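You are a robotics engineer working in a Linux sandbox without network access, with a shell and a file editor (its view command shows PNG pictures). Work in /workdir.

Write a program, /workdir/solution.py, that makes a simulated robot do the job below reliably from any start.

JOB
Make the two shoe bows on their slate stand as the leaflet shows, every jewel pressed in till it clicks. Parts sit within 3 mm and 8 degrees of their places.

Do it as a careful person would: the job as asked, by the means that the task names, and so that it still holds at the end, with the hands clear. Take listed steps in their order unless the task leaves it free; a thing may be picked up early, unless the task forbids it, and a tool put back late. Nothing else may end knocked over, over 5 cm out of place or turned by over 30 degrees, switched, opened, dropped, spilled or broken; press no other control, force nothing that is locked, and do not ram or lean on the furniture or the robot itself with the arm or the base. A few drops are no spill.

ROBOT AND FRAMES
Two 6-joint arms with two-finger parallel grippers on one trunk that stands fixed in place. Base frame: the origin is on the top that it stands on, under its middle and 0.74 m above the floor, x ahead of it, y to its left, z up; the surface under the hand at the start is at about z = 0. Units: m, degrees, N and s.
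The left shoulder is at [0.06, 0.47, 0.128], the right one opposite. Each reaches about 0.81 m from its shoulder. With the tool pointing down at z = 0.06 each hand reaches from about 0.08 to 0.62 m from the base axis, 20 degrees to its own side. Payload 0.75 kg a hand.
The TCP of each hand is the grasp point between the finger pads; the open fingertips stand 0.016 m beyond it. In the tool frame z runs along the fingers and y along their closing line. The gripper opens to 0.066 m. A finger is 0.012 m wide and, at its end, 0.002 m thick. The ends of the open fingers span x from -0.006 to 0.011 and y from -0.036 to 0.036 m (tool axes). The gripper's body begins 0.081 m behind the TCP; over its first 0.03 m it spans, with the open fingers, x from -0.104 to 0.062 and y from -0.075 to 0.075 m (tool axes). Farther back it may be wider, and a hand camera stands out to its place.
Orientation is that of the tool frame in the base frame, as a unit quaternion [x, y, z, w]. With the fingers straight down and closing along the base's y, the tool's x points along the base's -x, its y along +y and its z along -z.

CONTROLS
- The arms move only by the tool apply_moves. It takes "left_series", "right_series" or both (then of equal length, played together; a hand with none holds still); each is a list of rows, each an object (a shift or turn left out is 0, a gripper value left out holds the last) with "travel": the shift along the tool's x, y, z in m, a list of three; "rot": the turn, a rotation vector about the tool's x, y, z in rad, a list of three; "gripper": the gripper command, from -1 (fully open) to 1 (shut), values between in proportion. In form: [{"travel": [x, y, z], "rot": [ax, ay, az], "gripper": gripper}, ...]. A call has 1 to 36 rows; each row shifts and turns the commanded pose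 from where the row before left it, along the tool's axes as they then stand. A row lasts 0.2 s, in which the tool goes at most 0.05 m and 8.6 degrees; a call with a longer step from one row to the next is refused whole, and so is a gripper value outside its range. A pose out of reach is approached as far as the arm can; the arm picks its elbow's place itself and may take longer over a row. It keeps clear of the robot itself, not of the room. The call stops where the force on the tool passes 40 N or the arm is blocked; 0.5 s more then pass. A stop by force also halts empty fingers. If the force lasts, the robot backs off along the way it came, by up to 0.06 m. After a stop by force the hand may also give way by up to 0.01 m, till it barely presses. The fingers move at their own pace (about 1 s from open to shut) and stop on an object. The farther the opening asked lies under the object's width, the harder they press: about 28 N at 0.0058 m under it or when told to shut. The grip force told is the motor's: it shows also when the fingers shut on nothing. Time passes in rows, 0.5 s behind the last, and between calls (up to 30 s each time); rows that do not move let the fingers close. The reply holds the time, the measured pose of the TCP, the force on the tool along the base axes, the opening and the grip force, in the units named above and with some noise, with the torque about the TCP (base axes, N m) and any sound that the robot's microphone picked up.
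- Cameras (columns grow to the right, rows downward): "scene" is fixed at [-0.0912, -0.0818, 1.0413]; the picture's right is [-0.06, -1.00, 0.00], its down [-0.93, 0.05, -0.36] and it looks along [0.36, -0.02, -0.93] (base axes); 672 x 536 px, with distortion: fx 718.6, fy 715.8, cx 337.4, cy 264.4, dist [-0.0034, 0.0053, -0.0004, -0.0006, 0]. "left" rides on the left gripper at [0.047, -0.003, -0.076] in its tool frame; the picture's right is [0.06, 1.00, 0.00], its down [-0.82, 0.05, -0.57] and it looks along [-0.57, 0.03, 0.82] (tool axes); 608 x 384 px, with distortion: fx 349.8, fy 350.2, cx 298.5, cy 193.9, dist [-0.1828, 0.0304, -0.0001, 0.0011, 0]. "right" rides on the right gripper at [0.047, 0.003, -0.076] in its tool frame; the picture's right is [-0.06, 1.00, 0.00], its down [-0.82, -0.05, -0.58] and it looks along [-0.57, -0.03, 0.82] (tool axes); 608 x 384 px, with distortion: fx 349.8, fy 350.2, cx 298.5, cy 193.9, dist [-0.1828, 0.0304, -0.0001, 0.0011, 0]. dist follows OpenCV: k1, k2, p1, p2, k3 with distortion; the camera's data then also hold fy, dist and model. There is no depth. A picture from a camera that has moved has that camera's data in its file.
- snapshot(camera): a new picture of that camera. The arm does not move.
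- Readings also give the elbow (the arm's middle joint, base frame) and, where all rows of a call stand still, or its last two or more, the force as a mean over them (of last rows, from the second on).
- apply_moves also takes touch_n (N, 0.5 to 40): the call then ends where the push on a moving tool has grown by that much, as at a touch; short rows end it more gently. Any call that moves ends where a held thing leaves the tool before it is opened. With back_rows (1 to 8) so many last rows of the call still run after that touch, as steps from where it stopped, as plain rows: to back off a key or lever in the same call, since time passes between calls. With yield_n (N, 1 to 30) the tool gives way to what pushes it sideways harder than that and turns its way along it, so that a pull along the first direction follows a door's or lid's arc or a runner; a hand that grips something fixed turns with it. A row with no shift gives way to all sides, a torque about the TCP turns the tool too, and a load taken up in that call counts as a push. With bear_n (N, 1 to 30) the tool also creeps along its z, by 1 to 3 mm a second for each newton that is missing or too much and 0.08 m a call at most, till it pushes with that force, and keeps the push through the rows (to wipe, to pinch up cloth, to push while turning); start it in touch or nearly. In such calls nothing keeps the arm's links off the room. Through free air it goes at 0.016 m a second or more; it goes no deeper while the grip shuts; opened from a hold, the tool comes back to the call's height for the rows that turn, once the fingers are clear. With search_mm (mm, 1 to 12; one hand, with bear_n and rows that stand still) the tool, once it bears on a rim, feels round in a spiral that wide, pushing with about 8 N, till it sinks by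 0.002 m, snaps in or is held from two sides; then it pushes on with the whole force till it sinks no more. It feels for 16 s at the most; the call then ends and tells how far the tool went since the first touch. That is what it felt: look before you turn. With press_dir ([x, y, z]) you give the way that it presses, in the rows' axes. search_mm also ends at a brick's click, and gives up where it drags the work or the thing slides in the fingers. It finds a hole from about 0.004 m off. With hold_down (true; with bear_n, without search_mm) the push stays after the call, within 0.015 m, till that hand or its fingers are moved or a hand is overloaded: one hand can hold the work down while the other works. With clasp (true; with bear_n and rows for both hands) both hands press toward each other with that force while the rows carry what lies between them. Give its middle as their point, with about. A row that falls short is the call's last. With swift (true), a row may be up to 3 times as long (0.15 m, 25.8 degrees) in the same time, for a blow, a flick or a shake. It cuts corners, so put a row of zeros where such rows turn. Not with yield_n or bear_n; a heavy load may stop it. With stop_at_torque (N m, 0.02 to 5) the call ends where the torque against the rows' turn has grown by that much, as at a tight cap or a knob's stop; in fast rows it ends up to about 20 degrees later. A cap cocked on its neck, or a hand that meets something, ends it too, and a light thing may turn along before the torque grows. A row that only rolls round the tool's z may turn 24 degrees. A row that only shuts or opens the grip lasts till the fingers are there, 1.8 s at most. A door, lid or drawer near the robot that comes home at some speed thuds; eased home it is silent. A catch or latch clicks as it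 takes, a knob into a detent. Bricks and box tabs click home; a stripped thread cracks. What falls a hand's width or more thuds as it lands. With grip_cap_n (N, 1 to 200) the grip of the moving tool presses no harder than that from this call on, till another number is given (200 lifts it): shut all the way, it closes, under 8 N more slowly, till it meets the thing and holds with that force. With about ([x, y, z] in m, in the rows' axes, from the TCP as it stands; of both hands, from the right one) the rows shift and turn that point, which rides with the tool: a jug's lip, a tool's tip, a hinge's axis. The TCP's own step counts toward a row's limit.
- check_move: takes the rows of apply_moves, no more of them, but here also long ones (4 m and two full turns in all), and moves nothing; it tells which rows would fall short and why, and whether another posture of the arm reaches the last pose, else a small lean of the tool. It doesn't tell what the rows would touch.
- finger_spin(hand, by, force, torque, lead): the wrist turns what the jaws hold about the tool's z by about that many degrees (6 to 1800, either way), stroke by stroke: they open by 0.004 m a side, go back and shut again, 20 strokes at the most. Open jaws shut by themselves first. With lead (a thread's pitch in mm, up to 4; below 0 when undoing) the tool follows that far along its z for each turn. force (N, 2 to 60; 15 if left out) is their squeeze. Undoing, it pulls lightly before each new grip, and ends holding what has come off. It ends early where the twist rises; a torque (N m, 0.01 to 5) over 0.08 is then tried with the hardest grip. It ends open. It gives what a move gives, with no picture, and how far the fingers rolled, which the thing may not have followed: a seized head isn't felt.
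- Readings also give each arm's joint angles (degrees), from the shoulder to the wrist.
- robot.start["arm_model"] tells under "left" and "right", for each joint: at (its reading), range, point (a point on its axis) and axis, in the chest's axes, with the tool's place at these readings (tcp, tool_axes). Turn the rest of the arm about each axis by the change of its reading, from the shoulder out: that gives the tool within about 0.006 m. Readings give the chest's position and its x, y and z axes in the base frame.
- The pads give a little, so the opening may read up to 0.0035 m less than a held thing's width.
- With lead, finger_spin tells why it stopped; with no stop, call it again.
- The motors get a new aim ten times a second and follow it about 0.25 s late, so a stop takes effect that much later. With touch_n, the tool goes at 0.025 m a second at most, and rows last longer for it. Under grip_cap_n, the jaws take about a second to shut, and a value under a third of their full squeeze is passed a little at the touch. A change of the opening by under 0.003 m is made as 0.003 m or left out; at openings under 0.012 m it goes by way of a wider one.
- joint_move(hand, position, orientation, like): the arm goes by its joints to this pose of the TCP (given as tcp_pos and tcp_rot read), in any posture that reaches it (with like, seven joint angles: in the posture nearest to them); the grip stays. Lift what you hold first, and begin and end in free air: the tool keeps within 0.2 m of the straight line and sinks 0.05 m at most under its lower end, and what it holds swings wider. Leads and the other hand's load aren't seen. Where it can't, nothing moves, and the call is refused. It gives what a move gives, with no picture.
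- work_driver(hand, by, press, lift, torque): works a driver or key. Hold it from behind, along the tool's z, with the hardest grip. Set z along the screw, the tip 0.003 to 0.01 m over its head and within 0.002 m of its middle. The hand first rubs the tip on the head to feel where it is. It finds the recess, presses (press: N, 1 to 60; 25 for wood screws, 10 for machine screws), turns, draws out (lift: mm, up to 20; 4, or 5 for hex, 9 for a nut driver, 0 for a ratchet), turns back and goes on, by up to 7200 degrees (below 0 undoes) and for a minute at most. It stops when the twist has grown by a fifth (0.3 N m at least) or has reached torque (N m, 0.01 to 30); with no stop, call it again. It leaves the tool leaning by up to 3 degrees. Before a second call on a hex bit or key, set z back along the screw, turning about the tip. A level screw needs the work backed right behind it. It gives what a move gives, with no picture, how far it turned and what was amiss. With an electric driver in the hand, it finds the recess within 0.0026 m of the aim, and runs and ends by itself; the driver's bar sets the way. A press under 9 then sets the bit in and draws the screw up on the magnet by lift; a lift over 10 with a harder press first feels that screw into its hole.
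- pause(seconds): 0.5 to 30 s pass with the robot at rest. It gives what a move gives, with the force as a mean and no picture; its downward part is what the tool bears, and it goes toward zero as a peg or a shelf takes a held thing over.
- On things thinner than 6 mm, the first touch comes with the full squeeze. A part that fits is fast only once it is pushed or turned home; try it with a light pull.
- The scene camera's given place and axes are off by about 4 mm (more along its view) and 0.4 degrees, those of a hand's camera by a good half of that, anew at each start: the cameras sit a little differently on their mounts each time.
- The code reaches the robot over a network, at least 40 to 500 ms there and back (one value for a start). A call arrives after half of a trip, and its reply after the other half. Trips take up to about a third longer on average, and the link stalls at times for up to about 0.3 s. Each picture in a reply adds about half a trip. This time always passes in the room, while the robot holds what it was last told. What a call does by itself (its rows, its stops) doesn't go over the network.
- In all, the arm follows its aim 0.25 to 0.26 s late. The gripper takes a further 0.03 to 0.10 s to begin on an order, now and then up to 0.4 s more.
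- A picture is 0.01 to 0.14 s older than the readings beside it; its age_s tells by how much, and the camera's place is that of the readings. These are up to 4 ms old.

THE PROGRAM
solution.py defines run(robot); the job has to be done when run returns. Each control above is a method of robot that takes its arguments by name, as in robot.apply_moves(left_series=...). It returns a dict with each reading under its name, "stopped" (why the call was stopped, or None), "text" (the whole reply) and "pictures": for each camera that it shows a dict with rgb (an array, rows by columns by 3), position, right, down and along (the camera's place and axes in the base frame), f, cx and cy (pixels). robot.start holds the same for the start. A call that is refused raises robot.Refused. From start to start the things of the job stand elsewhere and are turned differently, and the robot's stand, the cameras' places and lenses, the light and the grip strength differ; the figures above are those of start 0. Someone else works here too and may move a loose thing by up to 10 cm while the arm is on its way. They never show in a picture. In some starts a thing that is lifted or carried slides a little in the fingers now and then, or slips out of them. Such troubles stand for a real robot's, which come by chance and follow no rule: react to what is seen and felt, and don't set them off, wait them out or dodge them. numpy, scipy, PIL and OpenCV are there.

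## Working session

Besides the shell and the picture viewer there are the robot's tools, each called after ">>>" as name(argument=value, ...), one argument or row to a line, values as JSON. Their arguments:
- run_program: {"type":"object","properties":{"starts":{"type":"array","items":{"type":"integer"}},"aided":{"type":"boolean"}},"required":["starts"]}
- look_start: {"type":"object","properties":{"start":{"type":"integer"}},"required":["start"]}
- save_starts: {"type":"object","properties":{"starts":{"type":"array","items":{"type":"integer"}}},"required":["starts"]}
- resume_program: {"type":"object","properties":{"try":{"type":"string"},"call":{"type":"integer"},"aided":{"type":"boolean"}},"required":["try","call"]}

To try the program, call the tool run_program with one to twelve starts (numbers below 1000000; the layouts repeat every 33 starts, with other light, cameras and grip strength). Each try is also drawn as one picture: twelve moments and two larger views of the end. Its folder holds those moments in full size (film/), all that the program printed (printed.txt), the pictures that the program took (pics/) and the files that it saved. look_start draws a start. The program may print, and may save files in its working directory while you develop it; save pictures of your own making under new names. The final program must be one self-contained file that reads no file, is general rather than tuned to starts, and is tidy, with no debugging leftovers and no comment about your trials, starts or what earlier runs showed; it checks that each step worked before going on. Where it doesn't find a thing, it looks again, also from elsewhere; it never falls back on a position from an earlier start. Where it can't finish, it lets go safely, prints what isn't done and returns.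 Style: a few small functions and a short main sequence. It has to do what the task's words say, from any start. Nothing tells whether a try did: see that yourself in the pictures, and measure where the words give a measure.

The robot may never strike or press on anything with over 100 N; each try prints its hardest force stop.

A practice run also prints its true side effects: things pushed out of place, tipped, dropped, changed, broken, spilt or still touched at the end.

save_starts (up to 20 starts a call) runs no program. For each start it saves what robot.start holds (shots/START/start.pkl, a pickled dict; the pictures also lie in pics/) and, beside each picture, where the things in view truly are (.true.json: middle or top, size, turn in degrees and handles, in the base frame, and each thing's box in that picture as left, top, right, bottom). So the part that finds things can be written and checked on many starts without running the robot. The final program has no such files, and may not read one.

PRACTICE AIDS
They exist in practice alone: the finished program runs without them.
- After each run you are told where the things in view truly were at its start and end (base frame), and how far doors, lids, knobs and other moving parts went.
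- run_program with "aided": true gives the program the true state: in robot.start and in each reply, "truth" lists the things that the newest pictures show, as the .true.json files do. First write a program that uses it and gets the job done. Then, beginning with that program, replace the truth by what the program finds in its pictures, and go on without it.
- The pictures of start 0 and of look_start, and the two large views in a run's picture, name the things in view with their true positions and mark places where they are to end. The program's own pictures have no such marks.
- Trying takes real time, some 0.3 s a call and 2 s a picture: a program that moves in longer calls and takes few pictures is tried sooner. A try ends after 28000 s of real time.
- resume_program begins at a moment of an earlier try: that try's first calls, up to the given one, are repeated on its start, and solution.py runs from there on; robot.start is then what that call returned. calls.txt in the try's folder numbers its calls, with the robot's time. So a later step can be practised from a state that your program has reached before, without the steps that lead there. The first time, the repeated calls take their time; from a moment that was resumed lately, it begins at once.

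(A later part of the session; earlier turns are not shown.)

```bash
cd /workdir; cat src/h_ground.py src/i_find.py src/j_cell.py
```

```text
# ------------------------------------------------------------- keeping clear

def section(depth, back, front, inner, outer, spacing):
    corners = flat([(back, inner), (front, inner), (front, outer), (back, outer)], -depth)
    return np.vstack([corners, along(corners, spacing * MM)[0]])


FINGER = np.vstack([section(0, -6, 6, 0, 2.5, 3), section(5, -7, 6.5, 0, 4, 3),
                    section(10, -9, 7.5, 0, 6, 3), section(18, -12, 9, 0.5, 9.5, 4),
                    section(30, -16, 11, 1.5, 15, 5), section(48, -22, 20, 3, 24, 8)])
PALM = np.vstack([section(70, -30, 25, -60, 60, 20), section(85, 30, 68, -22, 22, 15),
                  section(97, -107, 59, -75, 75, 18), section(97, -60, 20, -35, 35, 25),
                  section(130, -107, 62, -75, 75, 25), section(216, -55, 55, -55, 55, 30)])


class Ground:
    """A map of the heights that the hands have to stay above."""

    CELL, CORNER, SHAPE = 2 * MM, np.array([-0.42, -0.8]), (450, 800)

    def __init__(self, arms, slate, parts):
        x, y = np.indices(self.SHAPE) * self.CELL + self.CORNER[:, None, None]
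        self.height = np.clip((x - LEAFLET_FOOT) * LEAFLET_SLOPE, 0, 0.23) * (abs(y) < LEAFLET_HALF)
        self.height[abs(y) > 0.47] = 0.118
        shoulders = [carry(arm.foot, arm.link.shoulder) for arm in arms]
        for spots, radius, top in (shoulders, 0.102, 0.02), (shoulders, 0.08, 0.2), ([arms[0].foot[:3, 3]], 0.075, 1):
            for spot in spots:
                self.height[np.hypot(x - spot[0], y - spot[1]) < radius] = top
        self.height, self.grown = np.float32(self.height), {}
        self.add_top(BOARD)
        for top in [SLATE] + PEGS + POSTS:
            self.add_top(carry(slate, top))
        for cloud in (part.cloud for part in parts):
            np.maximum.at(self.height, self.cells(cloud), cloud[:, 2])

    def cells(self, points):
        cells = np.rint((points[:, :2] - self.CORNER) / self.CELL).astype(int)
        return tuple(np.clip(cells, 0, np.subtract(self.SHAPE, 1)).T)

    def add_top(self, corners):
        cv2.fillPoly(self.height, [np.int32(self.cells(corners)[::-1]).T.copy()], corners[0, 2])

    def heights(self, points, margin):
        """The height of whatever lies within a margin (in cells) of the points."""
        if margin not in self.grown:
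            disc = cv2.getStructuringElement(cv2.MORPH_ELLIPSE, (2 * margin + 1,) * 2)
            self.grown[margin] = cv2.dilate(self.height, disc)
        return self.grown[margin][self.cells(points)]

    def above(self, points, margin):
        return (points[:, 2] - self.heights(points, margin)).min()

    def sunk(self, points):
        """How deep the points lie in the ground, on average."""
        return (self.heights(points, 0) - points[:, 2]).clip(0).mean()

    def room(self, tips, width, margin):
        """The height left under a hand that is open this wide."""
        fingers = carry(tips, np.vstack(both_fingers(FINGER, width)))
        return min(self.above(fingers, margin), self.above(carry(tips, PALM), max(margin, 4)) - 4 * MM)


# --------------------------------------------------------- finding the parts

class Plan:
    """The views laid flat this far over the stage and blended, without the leaflet and the robot."""

    CELL = 2 * MM

    def __init__(self, views, stage, over):
        x, y = np.meshgrid(np.arange(-0.28, 0.34, self.CELL), np.arange(-0.52, 0.52, self.CELL), indexing="ij")
        heights = stage.heights(np.c_[x.ravel(), y.ravel()], 0).reshape(x.shape)
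        self.open = (maximum_filter(heights, 29) < 0.12) & (abs(y) < 0.48)
        floor = np.where((x < LEAFLET_FOOT) & (heights < 0.11), heights, 0)
        ramp = cv2.GaussianBlur(maximum_filter(floor.clip(0, BOARD_TOP * MM), 27), (0, 0), 7)
        self.floor = np.maximum(floor, ramp)
        z = cv2.GaussianBlur(self.floor, (0, 0), 1) + over
        self.points, self.layers = np.dstack([x, y, z]), []
        behind = (x - LEAFLET_FOOT) * LEAFLET_SLOPE - z
        for view in views:
            eye = view.pose[:3, 3]
            before = eye[2] - (eye[0] - LEAFLET_FOOT) * LEAFLET_SLOPE
            crossing = eye[1] + (y - eye[1]) * before / np.maximum(before + behind, 1e-3)
            printed = (behind > 8 * MM) & (abs(crossing) < LEAFLET_HALF)
            steep = (eye[2] - z) / length(self.points - eye)
            self.layers.append((view, np.float32(view.project(self.points)),
                                np.float32(steep ** 6 / (eye[2] - z) ** 2 * ~printed)))

    def blend(self, tone, hidden):
        total, weights = 0, 0.05
        for view, pixels, weight in self.layers:
            rgb, free = without(view, hidden, 3 * MM).sample(pixels)
            total, weights = total + tone(rgb) * weight * free, weights + weight * free
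        return np.float32(total / weights * self.open)

    def peaks(self, image, least):
        """The spots where an image is brightest, the best first."""
        image = cv2.GaussianBlur(image, (0, 0), 1.7)
        top = (image == maximum_filter(image, 9)) & (image > least)
        return self.points[top][np.argsort(-image[top])]


def oddness(rgb):
    """What stands out from the stage, whose edges run along the rows of a plan."""
    r, g, b = np.moveaxis(np.log(rgb + 0.1), -1, 0)
    bands = [np.uint8(np.clip(128 + 90 * band, 0, 255)) for band in ((r + g + b) / 9, b - r, g - r)]
    return np.minimum(length(np.dstack([band / 90 - median_filter(band, (1, 31)) / 90 for band in bands])), 0.3)


def nearest_views(views, spot, count):
    """The views that show a spot best."""
    def clearness(view):
        ray = view.pose[:3, 3] - spot
        return view.sample(view.project(spot + flat(circle(8, 8))))[1].mean() ** 2 * ray[2] / (ray @ ray)
    return [view for view in sorted(views, key=clearness)[-count:] if clearness(view) > 0]


def find_plate(kind, plan, known, ground):
    """A plate that is not known yet, lying flat or leaning on something, if there is one."""
    twins = [part for part in known if part.kind is kind]
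    score, row, column, yaw = best_stamp(plan.blend(kind.tone, twins), kind.plan, plan.CELL, (1, 4),
                                         range(0, 360 // len(kind.turns), 6))
    if score < 0.15:
        return None
    lying = shift(*plan.points[row, column, :2]) @ turn(Z, yaw)
    pivot, fits = shift(*kind.middle), []
    views = nearest_views([view for view, *_ in plan.layers], plan.points[row, column], 5)
    views = [without(view, twins) for view in views]
    for lean, way in [(0, X), *product((12, 24), flat(circle(1, 8)) / MM)]:
        pose = lying @ pivot @ turn(way, lean) @ inverse(pivot)
        cloud = carry(pose, kind.cloud)
        pose = raised(pose, np.percentile(ground.heights(cloud, 0) - cloud[:, 2], 93))
        fits.append(Fit(kind.outline, views, pose, trust(5, 6), (9, 6, 4, 3), carry(pose, kind.middle)))
    fit = max(fits, key=lambda fit: fit.matched * (1.05 if fit is fits[0] else 1))
    return Part(kind, fit.pose) if fit.share > max(0.4, 0.8 - score) else None


def settled(kind, pose, floors):
    """A jewel's pose, made exactly upright, face down or on its side where it nearly is."""
    lean = tilt(pose)
    rest = 90 * round(lean / 90)
    if abs(lean - rest) > 12:
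        return pose
    pivot = shift(*carry(pose, kind.middle))
    pose = pivot @ turn(unit(np.cross(Z, pose[:3, 2])), rest - lean) @ inverse(pivot) @ pose
    drops = floors - lowest(kind, pose)
    return raised(pose, drops[abs(drops).argmin()].clip(-2 * MM, 2 * MM))


def find_jewel(kinds, views, spot, ground, tipped):
    """The jewel of these kinds that best explains the views of a spot, and its score."""
    floors = np.unique(ground.heights(spot + lattice(9 * MM, 3 * MM), 0).round(3))[:3]
    found = []
    for kind in kinds:
        score, pose = seek_jewel(kind, views, spot, floors, 7.5 * MM, tipped)
        part = Part(kind, settled(kind, pose, floors))
        found.append((score - 0.4 * max(0, ground.sunk(part.cloud) / MM - 0.6), part))
    return max(found, key=first)


def odd_spots(plan, known):
    """Spots beside the slate where something small lies, those at the leaflet's foot first."""
    odd = plan.blend(oddness, known)
    spots = plan.peaks(odd - median_filter(odd, (21, 1)), 0.04)
    spots = spots[(spots[:, 0] < LEAFLET_FOOT + 0.03) & (spots[:, 2] < 0.02)][:24]
    return sorted(spots, key=lambda spot: abs(spot[0] - LEAFLET_FOOT) > 0.02)


def strange_spots(plan, known):
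    """Spots on the slate, and on the plates there, that do not have the colour they should have."""
    def strange(rgb):
        dark = np.clip((0.6 - rgb.max(-1)) / 0.15, 0, 1) * np.clip((0.2 - np.ptp(rgb, axis=-1)) / 0.1, 0, 1)
        due = np.select([plan.floor > height for height in (0.044, 0.036, 0.027, 0.015)],
                        [1 - KNOT.tone(rgb), RED.tone(rgb) + BLUE.tone(rgb), TAIL.tone(rgb) + dark, dark], 1)
        return np.clip(1 - due, 0, 1)

    image = plan.blend(strange, [part for part in known if isinstance(part.kind, Jewel)])
    return list(plan.peaks(cv2.morphologyEx(image, cv2.MORPH_OPEN, np.ones((3, 3))), 0.3)[:10])
# ------------------------------------------------- the two arms at their table

TOUR = [((0.13, 0.08), 0.17, 0, -10), ((0.13, 0.30), 0.2, 0, -10), ((-0.07, 0.3), 0.2, 0, -20),
        ((-0.13, 0.12), 0.2, 0, -30), ((-0.04, 0.14), 0.11, 0, -20), ((0.02, 0.08), 0.12, 60, -10),
        ((0.02, 0.08), 0.11, -90, 10), ((0.21, 0.06), 0.12, -45, 20), ((0.21, 0.19), 0.12, 0, 10)]
FRINGE = [((-0.21, 0.23), 0.16, -45, -20), ((0.02, 0.41), 0.17, 0, 0), ((0.25, 0.37), 0.17, 0, 0),
          ((-0.11, 0.0), 0.14, -60, 0)]
CLOSE_UPS = [(0, 20), (-60, 30), (40, 30)]


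class Cell:
    """The two arms and what they know of the table."""

    def __init__(self, robot):
        self.arms = [Arm(robot, "right"), Arm(robot, "left")]
        self.slate, self.parts, self.active = np.eye(4), [], self.arms[1]
        for arm in self.arms:
            arm.foot = shift(-0.28, 0.08)

    def ground(self, without=None):
        return Ground(self.arms, self.slate, [part for part in self.parts if part is not without])

    def missing(self, sort=object):
        return [kind for kind in KINDS
                if isinstance(kind, sort) and sum(part.kind is kind for part in self.parts) < kind.count]

    def part_at(self, place):
        return next((part for part in self.parts if place and part.place is place), None)

    def goal(self, place):
        pose = level(self.slate @ shift(*place.spot) @ turn(Z, -90))
        if bow := self.part_at(place.carrier):
            pose[:3, 3] = carry(bow.pose, place.offset + bow.post * (place.kind is KNOT))
        return pose

    def nearer_arm(self, spot):
        return self.arms[int(spot[1] > self.arms[0].foot[1, 3])]

    def rest(self, arm):
        self.travel(arm, arm.foot @ hand(0.25, 0.4 * arm.sign, 0.2), self.ground())

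    def use(self, arm):
        """Send the other arm out of the way."""
        if self.active is not arm:
            self.rest(self.active)
        self.active = arm

    def way(self, arm, goal, ground):
        """Two poses, over the hand and over the goal, between which the way is low but clear."""
        def lack(pose):
            room = ground.room(pose, arm.width if arm.load else Arm.OPEN, 5)
            if arm.load:
                room = min(room, ground.above(carry(pose @ arm.held, arm.load.kind.cloud), 5))
            return np.clip(0.02 - room, 0, 0.05)

        ways = []
        for height in np.arange(0.03, 0.21, 0.01):
            ends = [raised(pose, max(0, height - pose[2, 3])) for pose in (arm.here, goal)]
            reads = [arm.link.nearest(arm.link.pose(arm.angles_for(end))) for end in ends]
            lacks = [lack(arm.tips(read)) for read in reads[:1] + arm.line(*reads, 0.01)]
            if not any(lacks):
                return ends
            ways.append((sum(lacks) + height / 10, ends))
        return min(ways, key=first)[1]

    def travel(self, arm, goal, ground):
        arm.move(*self.way(arm, goal, ground), goal, width=Arm.OPEN)

    def look(self, arm, target, distance, yaw, pitch):
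        """A view of a target from the pose nearest to the one asked that the arm can take."""
        ground = self.ground()
        choices = product(range(-180, 180, 15), range(-30, 51, 10), (1, 0.75, 1.3))
        for swing, lean, scale in sorted(choices, key=lambda c: abs(c[0]) / 2 + abs(c[1] - pitch) + 50 * abs(c[2] - 1)):
            pose = arm.vantage(target, distance * scale, yaw + swing, lean)
            if arm.strain(pose) < math.inf and ground.room(pose, Arm.OPEN, 5) > 0.015:
                self.use(arm)
                self.travel(arm, pose, ground)
                return [arm.picture()]
        return []

    def tour(self, arm, stops, swing=0):
        """Views of the arm's half of the table, one by one."""
        for (x, y), distance, yaw, pitch in stops:
            yield from self.look(arm, (x, y * arm.sign, 0.02), distance, (yaw + swing) * arm.sign, pitch)

    def orient(self, arm):
        """Take a first view of the stage, and learn from it roughly where the arm stands."""
        for aside in (0.02, 0.12, -0.08):
            for view in self.look(arm, (0, aside * arm.sign, 0.02), 0.2, 0, -10):
                score, slate = seek_slate(view)
                if score < 0.4:
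                    continue
                if not any(each.sightings for each in self.arms):
                    centre = shift(*-slate[:3, 3])
                    slate = centre @ slate
                    for each in self.arms:
                        each.foot = centre @ each.foot
                if arm.learn(view, slate):
                    return view
        raise Trouble("the slate is not to be seen")

    def teach(self, arm):
        """Teach an arm where its fingertips truly are, and give the views taken for it."""
        views = [self.orient(arm)]
        for view in self.tour(arm, TOUR):
            views.append(view)
            arm.learn(view)
        arm.fit_mount(views)
        arm.adjust()
        arm.taught = True
        return map(arm.place, views)

    def survey(self, swing):
        """Views of the whole table by both arms and, after trouble, of its fringe and of that spot."""
        if not all(arm.taught for arm in self.arms):
            return [view for arm in self.arms for view in self.teach(arm)]
        views = self.close_ups(self.active.here[:3, 3] * (1, 1, 0), 0.15)
        for arm in sorted(self.arms, key=lambda arm: arm is not self.active):
            views += self.tour(arm, FRINGE + TOUR, swing)
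        return views

    def bare(self, view, spot, margin=2 * MM):
        """A view without the known parts that might hide what lies at a spot."""
        return without(view, [part for part in self.parts if part.middle[2] > spot[2] - 4 * MM
                              and length(part.middle - spot) > 9 * MM], margin)

    def close_ups(self, spot, distance=0.05):
        """Three views of a spot from different sides."""
        arm = self.nearer_arm(spot)
        return [view for yaw, pitch in CLOSE_UPS for view in self.look(arm, spot, distance, yaw * arm.sign, pitch)]

    def find_slate(self, views):
        """Find the slate anew, since it is loose too, and take what stands on it along."""
        old = level(self.slate, 0)
        guesses = [old] + [pose for _, pose in sorted(map(seek_slate, views), key=first)[-3:]]
        fit = max((Fit(slate_outline, nearest_views(views, guess[:3, 3], 8), guess,
                       trust((8, 8, 0.2), (0.1, 0.1, 3)), (12, 8, 5, 3)) for guess in guesses),
                  key=lambda fit: fit.matched)
        self.slate = level(fit.pose, 0) if fit.share > 0.4 else old
        for part in self.parts:
            part.pose = self.slate @ inverse(old) @ part.pose

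    def jewel_near(self, kinds, views, spot, tipped):
        """The jewel of these kinds that best explains the views of a spot, and its score."""
        views = [self.bare(view, spot) for view in nearest_views(views, spot, 3)]
        return find_jewel(kinds, views, spot, self.ground(), tipped)

    def take_stock(self, views):
        """Find all parts that are not in their places yet."""
        self.parts = [part for part in self.parts if part.place]
        stage, suspects = self.ground(), []
        plan = Plan(views, stage, 10 * MM)
        for kind in self.missing():
            if isinstance(kind, Plate):
                while kind in self.missing() and (part := find_plate(kind, plan, self.parts, self.ground())):
                    self.parts.append(part)
                continue
            for spot in plan.peaks(plan.blend(kind.tone, self.parts), 0.25)[:kind.count + 2]:
                if kind in self.missing() and self.vacant(spot):
                    score, part = self.jewel_near([kind], views, spot, False)
                    self.parts.append(part) if score > 0.8 and spot[2] < 0.025 else suspects.append(spot)
        if self.missing():
            plan = Plan(views, stage, 2 * MM)
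            spots = strange_spots(plan, self.parts) + odd_spots(plan, self.parts)
            self.find_tipped(views, suspects + [spot + 5 * MM * Z for spot in spots])

    def vacant(self, spot):
        """Whether neither a known part nor a bare peg, which shines like a jewel, is at a spot."""
        pegs = carry(self.slate, np.mean(PEGS, axis=1))
        return length(pegs - spot).min() > 10 * MM and all(
            part.gap(spot) > 5 * MM for part in self.parts if isinstance(part.kind, Jewel) or not part.place)

    def likely_jewels(self, views, spots):
        """What may be missing jewels near the spots: plain cases at once, then the rest, best first."""
        doubtful = []
        for spot in spots:
            if self.missing(Jewel) and self.vacant(spot):
                score, part = self.jewel_near(self.missing(Jewel), views, spot, True)
                if score > 1:
                    yield part
                elif score > 0.55:
                    doubtful.append((score, part))
        yield from (part for _, part in sorted(doubtful, key=first, reverse=True)[:4])

    def find_tipped(self, views, spots):
        """Find jewels whichever way up they lie, and make sure of each from close by."""
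        for seen in self.likely_jewels(views, spots):
            if self.missing(Jewel) and self.vacant(seen.middle):
                score, part = self.jewel_near(self.missing(Jewel), self.close_ups(seen.middle), seen.middle, True)
                if score > 0.75 and self.vacant(part.middle):
                    self.parts.append(part)
```

```bash
cd /workdir; cat src/k_plan.py src/l_work.py
```

```text
# ------------------------------------------------------- choosing how to grip

Move = namedtuple("Move", "arm start end grip width opening final")
Style = namedtuple("Style", "makeshift lean roll spare margin clearance")
EASY = Style(makeshift=False, lean=55, roll=20, spare=15 * MM, margin=1, clearance=2 * MM)
STYLES = [EASY, EASY._replace(makeshift=True), Style(True, 60, 30, 7 * MM, 0, MM),
          Style(True, 60, 37, 7 * MM, 0, -8 * MM)]
PITCHES = np.array([hand(0, 0, 0, 0, pitch) for pitch in range(0, 360, 5)])
DEPTHS = np.array([5, 3.5, 2, 0.5, -1, -2]) * MM
REGRIP = 7


def grip_pose(kind, grip, pitch, depth):
    return kind.grips[grip].frame @ PITCHES[pitch] @ shift(z=DEPTHS[depth])


class Stance:
    """A pose of a part, and the cost of holding it there by each arm, grip, pitch and depth."""

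    def __init__(self, arms, kind, pose, ground, style):
        self.pose, self.onward = pose, 0
        self.cost = np.full((len(arms), len(kind.grips), len(PITCHES), len(DEPTHS)), np.inf)
        self.spin = np.zeros_like(self.cost)
        for spin, grip, pitch, lean in self.choices(kind, style):
            poses = (pose @ turn(Z, spin) @ grip_pose(kind, grip, pitch, depth) for depth in range(len(DEPTHS)))
            tips = next(poses)
            strains = np.array([arm.strain(tips) for arm in arms])
            if strains.min() == math.inf:
                continue
            widths = np.minimum(kind.grips[grip].width + np.array([0, style.spare]), Arm.OPEN)
            for depth, tips in enumerate(chain([tips], poses)):
                if all(ground.room(tips, width, style.margin) > style.clearance for width in widths):
                    crowded = ground.room(tips, widths[1], 3) < 0
                    cost = (strains[:, None] + (2 * lean / style.lean) ** 2 + (tips[2, 1] / 0.15) ** 2
                            + 2 * crowded + (DEPTHS[0] - DEPTHS[depth:]) / (3 * MM))
                    entry = np.s_[:, grip, pitch, depth:]
                    self.spin[entry][cost < self.cost[entry]] = spin
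                    self.cost[entry] = np.minimum(cost, self.cost[entry])
                    break
        self.leave, self.slack = self.cost, np.zeros(self.cost.shape, int)

    def choices(self, kind, style):
        for index, grip in enumerate(kind.grips):
            for spin in grip.turns if style.makeshift or not grip.makeshift else []:
                up = (self.pose @ turn(Z, spin) @ grip.frame)[2, :3]
                if abs(up[1]) < math.sin((style.roll - 12 * (len(grip.turns) > 2)) * DEG):
                    leans = np.degrees(np.arccos(np.clip(-PITCHES[:, :3, 2] @ up, -1, 1)))
                    for pitch in np.flatnonzero(leans <= style.lean):
                        yield spin, index, pitch, leans[pitch]

    def allow(self, degrees):
        """Let the part be set down this far off the pose, to drop into it by itself."""
        steps = np.arange(-(degrees // 5), degrees // 5 + 1)
        costs = np.array([np.roll(self.cost, -step, axis=2) + (step / 2) ** 2 for step in steps])
        self.leave, self.slack = costs.min(0), steps[costs.argmin(0)]


def clear_spots(arms, kind, ground):
    """Level, empty spots for setting a part down, those between the two arms first."""
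    radius = length(kind.cloud[:, :2]).max() + 8 * MM if isinstance(kind, Plate) else 32 * MM
    disc = np.vstack([flat(circle(ring, 60)) for ring in np.linspace(0, radius / MM, 12)])
    spots = []
    for x in (0.14, 0.11, -0.16, -0.125):
        row = np.array([(x, arms[0].foot[1, 3] + y, 0) for y in sorted(np.arange(-0.3, 0.31, 0.02), key=abs)])
        for spot in row:
            heights = ground.heights(spot + disc, 1)
            if (np.ptp(heights) < MM and length(spot - arms[0].foot[:3, 3]) > 0.17
                    and all(length(spot[:2] - other[:2]) > 0.1 for other in spots)):
                spots.append(spot + Z * heights.max())
    return sorted(spots, key=lambda spot: abs(spot[1] - arms[0].foot[1, 3]))[:5]


def resting_poses(kind, lean, spots):
    spins = (0, 90) if lean == 90 and kind is KNOT else (0,)
    period = 360 if lean == 90 else 360 // len(kind.turns)
    for spot, yaw, spin in product(spots, range(0, period, 30), spins):
        attitude = turn(Z, yaw) @ turn(Y, lean) @ turn(Z, spin)
        middle = carry(attitude, kind.middle)
        yield shift(*spot - (middle[0], middle[1], lowest(kind, attitude))) @ attitude


def cheapest_end(arms, kind, start, final, ground, style):
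    """Where best to take a part first: to its place, or to a spot where it gets a new grip."""
    jewel = isinstance(kind, Jewel)
    ends, spots = [final], clear_spots(arms, kind, ground)
    total = lambda end: (start.cost + end.leave).min() + end.onward
    best = [] if jewel and tilt(start.pose) > 1 else [final]
    for layer, (lean, slack) in enumerate([(0, 20), (90, 10), (180, 10)] if jewel else [(0, 0), (0, 0)], 1):
        if best and total(best[0]) < REGRIP * layer + 3:
            break
        onward = np.min([end.leave + end.onward for end in ends], axis=0)
        for pose in resting_poses(kind, lean, spots):
            ends.append(Stance(arms, kind, pose, ground, EASY._replace(makeshift=style.makeshift)))
            ends[-1].onward = REGRIP + (ends[-1].cost + onward).min()
            ends[-1].allow(slack)
            best = [min(best + ends[-1:], key=total)]
    return best[0] if best and total(best[0]) < math.inf else None


def next_move(cell, part, goal):
    """The first move on a part's way to a goal, with the roomiest grip that leads there."""
    kind, arms, ground = part.kind, cell.arms, cell.ground(without=part)
    final = Stance(arms, kind, goal, ground,
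                   EASY._replace(lean=22 if isinstance(kind, Jewel) else 26, clearance=2.3 * MM))
    for style in STYLES:
        start = Stance(arms, kind, part.pose, ground, style)
        if start.cost.min() < math.inf and (end := cheapest_end(arms, kind, start, final, ground, style)):
            break
    else:
        raise Trouble(f"no way is seen to bring the {kind.name} to its place")
    entry = arm, grip, pitch, depth = np.unravel_index((start.cost + end.leave).argmin(), start.cost.shape)
    let_go = arm, grip, (pitch + end.slack[entry]) % len(PITCHES), depth
    hold, width = grip_pose(kind, grip, pitch, depth), kind.grips[grip].width
    tips = end.pose @ turn(Z, end.spin[let_go]) @ grip_pose(kind, *let_go[1:])
    return Move(arms[arm], start.spin[entry], tips @ inverse(hold), hold, width,
                min(width + style.spare, Arm.OPEN), end is final)
# ----------------------------------------------------- measuring at close range

CROWN_SHIFT = 0.7 * MM  # by which a crown shows farther from the camera than it is
FAINT, PLAIN = 0.1, 0.6  # scores of a jewel's match in one view


def follow_plate(part, view, prior, pivot=None):
    """Bring a plate's pose up to date with a view, and say whether it showed where it was thought."""
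    fit = Fit(part.kind.outline, [view], part.pose, prior, (18, 10, 5, 3), pivot)
    shown = fit.share > 0.45 and fit.matched > 15
    part.pose = fit.pose if shown else part.pose
    return shown


def follow_jewel(part, view):
    """Score how well a jewel shows in a view, and bring its pose up to date if it shows plainly."""
    kind = part.kind
    coarse, fine = ([Glimpse(view, part.middle, kind, blur * MM)] for blur in (0.7, 0.3))
    pose = best_shift(kind, coarse, part.pose, lattice(5 * MM, MM), -1)[1]
    score, pose = polish(kind, fine, pose, [] if kind.round else [Z], False, -1)
    part.pose = pose if score > PLAIN else part.pose
    return score


def still_there(part, view):
    """Measure a loose part anew. A jewel's mirror side may show only faintly on the paper."""
    if isinstance(part.kind, Jewel):
        return follow_jewel(part, view) > FAINT
    return follow_plate(part, view, trust((3, 3, 1), (1.5, 1.5, 3)), part.middle)


def follow_crown(part, view):
    """Measure by its crown where between the fingers an upright jewel sits."""
    slides = np.array(list(product(np.arange(-4.5, 4.6, 0.15), np.arange(-1, 1.1, 0.2), [0])))
    axes = level(view.tips)
    glimpse, shifts = Glimpse(view, part.middle, part.kind, 0.3 * MM), slides @ axes[:3, :3].T * MM
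    scores = glimpse.score(part.kind, part.pose, shifts - CROWN_SHIFT * axes[:3, 0],
                           9.9 * MM if part.kind.round else -1) / max(0.5, glimpse.shown)
    scores -= slides ** 2 @ (0.015, 0.3, 0)
    part.pose = shift(*shifts[scores.argmax()]) @ part.pose
    return scores.max() > 0.5


def follow_load(arm, view):
    """Measure how the part sits in the fingers."""
    part = arm.load
    if isinstance(part.kind, Plate):
        part.pose = view.tips @ arm.held
        shown = follow_plate(part, view, trust((3, 0.7, 1.5), (1, 5, 2), view.tips), view.tips[:3, 3])
    else:
        part.pose = view.tips @ shift(y=-arm.held[1, 3]) @ arm.held
        shown = follow_crown(part, view)
    if not shown:
        raise Trouble(f"the {part.kind.name} does not show in the fingers")
    arm.held = inverse(view.tips) @ part.pose


def follow_slate(cell, view, spot):
    """Measure the slate near a spot on it."""
    view = without(view, cell.parts)
    fit = Fit(slate_outline, [view], level(cell.slate, 0), trust((1.5, 1.5, 0.8), (0.3, 0.3, 0.7)),
              (10, 5, 3), carry(cell.slate, spot))
    cell.slate = fit.pose if fit.share > 0.45 else cell.slate
    return fit.share > 0.45 or fit.sought < 15


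def follow_bow(cell, bow, view, spot):
    """Measure a bow on its post, most exactly at a spot on it, and take its jewels along."""
    view = without(view, [part for part in cell.parts if isinstance(part.kind, Jewel)])
    bow.pose = level(bow.pose, BOW_FOOT * MM)
    shown = follow_plate(bow, view, trust((2, 2, 0.8), (0.5, 0.5, 4)))
    pixel, bow.pose = view.project(carry(bow.pose, spot)), level(bow.pose, BOW_FOOT * MM)
    bow.pose[:3, 3] += view.cast(pixel, BOW_FOOT * MM + spot[2]) - carry(bow.pose, spot)
    for part in cell.parts:
        if part.place and cell.part_at(part.place.carrier) is bow:
            part.pose = cell.goal(part.place)
    return shown


def follow_post(cell, bow, view):
    """Measure where in a bow's hole the post stands, and say whether it shows there."""
    points, tangents = along(flat(oblong(4, 6), POST_TOP - 1 - BOW_FOOT), MM)
    outline = lambda eye, view: [(bow.kind.tone, points, tangents, np.cross(Z, tangents))]
    shown = follow_bow(cell, bow, view, points.mean(0))
    fit = Fit(outline, [view], bow.pose, trust((1.5, 1.5, 0.01), (0.01, 0.01, 3)), (8, 5, 3))
    bow.post = carry(inverse(bow.pose), fit.pose[:3, 3])
    return shown and fit.share > 0.5


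def follow_place(cell, place, view):
    """Measure the bow or the slate on which a place lies."""
    bow = cell.part_at(place.carrier)
    if not (follow_bow(cell, bow, view, place.offset + Z * place.entry) if bow
            else follow_slate(cell, view, place.spot)):
        raise Trouble(f"the place of the {place.kind.name} does not show where it was")


# ---------------------------------------------------------- picking and placing

SAG = 1.2 * MM  # by which the hand sinks while the fingers shut
PROBES = [(0, 0), (0, 0), (1.2, 0), (-1.2, 0), (0, 1.2), (0, -1.2)]


def approach(cell, arm, tips, width=None):
    """Carry the hand over to a pose and come down on it."""
    way = cell.way(arm, raised(tips, 32 * MM), cell.ground(without=arm.load))
    arm.swoop(tips, map(arm.angles_for, way), width)


def hover(cell, spot):
    """Bring a hand over a spot on the slate, open across the bows, and give its arm."""
    poses = [hand(*spot, heading(cell.slate[:, 0]) + yaw, pitch) for yaw in (90, -90) for pitch in (0, 10, -10, 20, -20)]
    arm, tips = min(product(cell.arms, poses), key=lambda way: way[0].strain(way[1]) + (5 * way[1][2, 0]) ** 2)
    cell.use(arm)
    approach(cell, arm, raised(tips, 30 * MM), Arm.OPEN)
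    return arm


def lower(arm, tips, height, within):
    """Line up this far over a pose and sink onto it."""
    arm.settle(raised(tips, height), within)
    arm.descend(arm.here[2, 3] - tips[2, 3])


def let_go(arm, opening):
    arm.grip(opening)
    arm.load = None
    arm.lift(35 * MM)


def pick(cell, part, move):
    arm = move.arm
    cell.use(arm)
    part.pose = part.pose @ turn(Z, move.start)
    tips = part.pose @ move.grip
    approach(cell, arm, raised(tips, np.clip(0.012 - cell.ground().room(tips, Arm.OPEN, 3), 0.025, 0.05)), Arm.OPEN)
    if not still_there(part, cell.bare(arm.picture(), part.middle, MM)):
        raise Trouble(f"the {part.kind.name} is no longer where it was seen")
    arm.grip(move.opening)
    tips = raised(part.pose @ move.grip, SAG)
    clear = np.clip(-cell.ground(without=part).room(tips, move.opening, 3), 14 * MM, 35 * MM)
    lower(arm, tips, clear, MM)
    arm.grip(0)
    if not -3.5 * MM < arm.width - move.width < (4.5 if isinstance(part.kind, Plate) else 1.5) * MM:
        let_go(arm, move.opening)
        raise Trouble(f"the fingers did not close squarely on the {part.kind.name}")
    slip = difference(inverse(part.pose @ move.grip) @ arm.here, np.eye(4)) * (1, 0, 1, 0, 1, 0)
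    arm.load, arm.held = part, inverse(move.grip @ nudge(np.eye(4), slip))
    arm.lift(clear + 8 * MM)


def set_down(cell, arm, pose, opening):
    """Rest the load at a pose, or let it drop into the nearest way of lying, and look at it."""
    part, ground = arm.load, cell.ground(without=arm.load)
    part.pose = raised(pose, -ground.above(carry(pose, part.kind.cloud), 0))
    tips = part.pose @ inverse(arm.held)
    approach(cell, arm, raised(tips, 8 * MM))
    lower(arm, tips, 8 * MM, 2 * MM)
    let_go(arm, opening)
    if isinstance(part.kind, Jewel):
        spot = part.middle
        score, found = find_jewel([part.kind], [cell.bare(view, spot) for view in cell.close_ups(spot)],
                                  spot, ground, True)
        if score < 0.7:
            raise Trouble(f"the {part.kind.name} did not stay where it was set down")
        part.pose = found.pose


def look_at_work(cell, arm, place):
    """Measure the load and its place in one picture."""
    view = arm.picture()
    follow_load(arm, view)
    follow_place(cell, place, view)
    return view


def align(cell, arm, place, stand, within):
    """Hold the load at a pose in its place's frame, by what the camera shows of both."""
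    for _ in range(3):
        arm.settle(cell.goal(place) @ stand @ inverse(arm.held), within)
        look_at_work(cell, arm, place)
        miss = difference(arm.load.pose, cell.goal(place) @ stand)
        if length(miss[:2]) < 1.4 * within and length(miss[3:]) < 2 * DEG:
            return


def entered(cell, arm, place):
    """How far the load's foot is below the top of its post or ring."""
    return cell.goal(place)[2, 3] + place.entry - (arm.here @ arm.held)[2, 3]


def thread(cell, arm, place):
    """Lower a tail or bow over its post, and say whether it has gone on."""
    arm.descend(5 * MM - entered(cell, arm, place))
    look_at_work(cell, arm, place)
    if entered(cell, arm, place) < 2.2 * MM:
        return False
    arm.descend(place.entry - entered(cell, arm, place))
    return True


def rest_on_top(cell, arm, place):
    """Learn from a jewel's resting on its post or ring how high it sits in the fingers."""
    eye, crown = (arm.here @ arm.mount)[:3, 3], carry(arm.here @ arm.held, 13 * MM * Z)
    slide = (eye - crown) / (eye - crown)[2] * entered(cell, arm, place)
    arm.held = inverse(arm.here) @ shift(*slide) @ arm.here @ arm.held


def feel_height(cell, arm, place, stand):
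    """Touch the top of the post or ring with the jewel, a little to one side."""
    tips = cell.goal(place) @ stand @ inverse(arm.held)
    arm.settle(shift(*level(tips)[:3, 1] * 4.5 * MM) @ tips, 1.2 * MM)
    arm.touch(-entered(cell, arm, place) - MM)
    rest_on_top(cell, arm, place)
    look_at_work(cell, arm, place)


def snap_in(cell, arm, place):
    """Lower a jewel into its place and press on it, and say whether it has gone in."""
    arm.touch(MM - entered(cell, arm, place))
    if entered(cell, arm, place) < 1.1 * MM and not arm.snaps:
        if entered(cell, arm, place) < 0:
            rest_on_top(cell, arm, place)
        look_at_work(cell, arm, place)
        if length(difference(arm.load.pose, cell.goal(place))[:2]) > MM:
            return False
    if not arm.snaps:
        arm.press(24, place.entry - entered(cell, arm, place) + 2 * MM)
    return arm.snaps or entered(cell, arm, place) > 1.5 * MM


def press_from_above(arm, part):
    """Press a jewel home with the tips of the shut fingers."""
    tips = arm.here
    tips[:3, 3] = carry(part.pose, 16 * MM * Z)
    arm.grip(0)
    arm.settle(raised(tips, 5 * MM + 6 * MM * abs(tips[2, 0])), 0.8 * MM)
    arm.touch(3 * MM)
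    arm.press(32, 4 * MM)
    let_go(arm, 0)


def insert(cell, arm, place, stand):
    """Try the load at its place, and then a little to each side, till it goes in."""
    plate = isinstance(place.kind, Plate)
    for x, y in PROBES:
        if not plate:
            feel_height(cell, arm, place, stand)
        align(cell, arm, place, shift(x * MM, y * MM) @ stand, 0.6 * MM)
        if (thread if plate else snap_in)(cell, arm, place):
            return
        arm.lift(8 * MM)
    raise Trouble(f"the {place.kind.name} does not go in")


def seat(cell, arm, place, move):
    """Put the load in its place, pressed in if it is a jewel, and check that it sits there."""
    part = arm.load
    stand = shift(z=place.entry + 4 * MM) @ turn(Z, heading((inverse(cell.goal(place)) @ move.end)[:, 0]))
    approach(cell, arm, cell.goal(place) @ raised(stand, 12 * MM) @ inverse(arm.held))
    align(cell, arm, place, raised(stand, 12 * MM), 3 * MM)
    arm.snaps = 0
    try:
        insert(cell, arm, place, stand)
    except Trouble:
        if not (arm.snaps or arm.load and entered(cell, arm, place) > 2.2 * MM):
            raise
    part.pose = cell.goal(place)
    if arm.snaps:
        part.place, place.clicked = place, True
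    let_go(arm, move.opening)
    arm.grip(Arm.OPEN)
    if not (part.place or confirm(cell, arm, part, place)):
        raise Trouble(f"the {part.kind.name} does not sit in its place")


def plate_sits(cell, arm, part, place):
    view, part.pose = arm.picture(), cell.goal(place)
    shown = follow_plate(part, view, trust(2, (3, 3, 4)))
    miss = difference(part.pose, cell.goal(place))
    return (shown and length(miss[:3]) < 4 * MM and length(miss[3:5]) < 4 * DEG
            and (part.kind is TAIL or follow_post(cell, part, view)))


def jewel_sits(cell, arm, part, place):
    """Whether a jewel stands in its place and clicks home under a push, unless it has before."""
    view, arm.snaps = arm.picture(), 0
    follow_place(cell, place, view)
    part.pose = cell.goal(place)
    if follow_jewel(part, view) < PLAIN or length((part.pose - cell.goal(place))[:2, 3]) > 2.2 * MM:
        return False
    part.pose[:2, 3] = (part.pose + cell.goal(place))[:2, 3] / 2
    press_from_above(arm, part)
    place.clicked |= arm.snaps > 0
    return place.clicked


def confirm(cell, arm, part, place):
    """Count a part under the open hand as placed, if it proves to sit in its place."""
    if (plate_sits if isinstance(part.kind, Plate) else jewel_sits)(cell, arm, part, place):
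        part.place = place
    return part.place is place


def bring(cell, part, place):
    """Take a part to its place, setting it down on the way as often as a new grip is needed."""
    if part.lies_at(cell.goal(place)) and confirm(cell, hover(cell, part.middle), part, place):
        return
    for _ in range(6):
        move = next_move(cell, part, cell.goal(place))
        pick(cell, part, move)
        place.clicked = False
        if move.final:
            return seat(cell, move.arm, place, move)
        set_down(cell, move.arm, move.end, move.opening)
    raise Trouble(f"the {part.kind.name} does not come to lie as it should")
```

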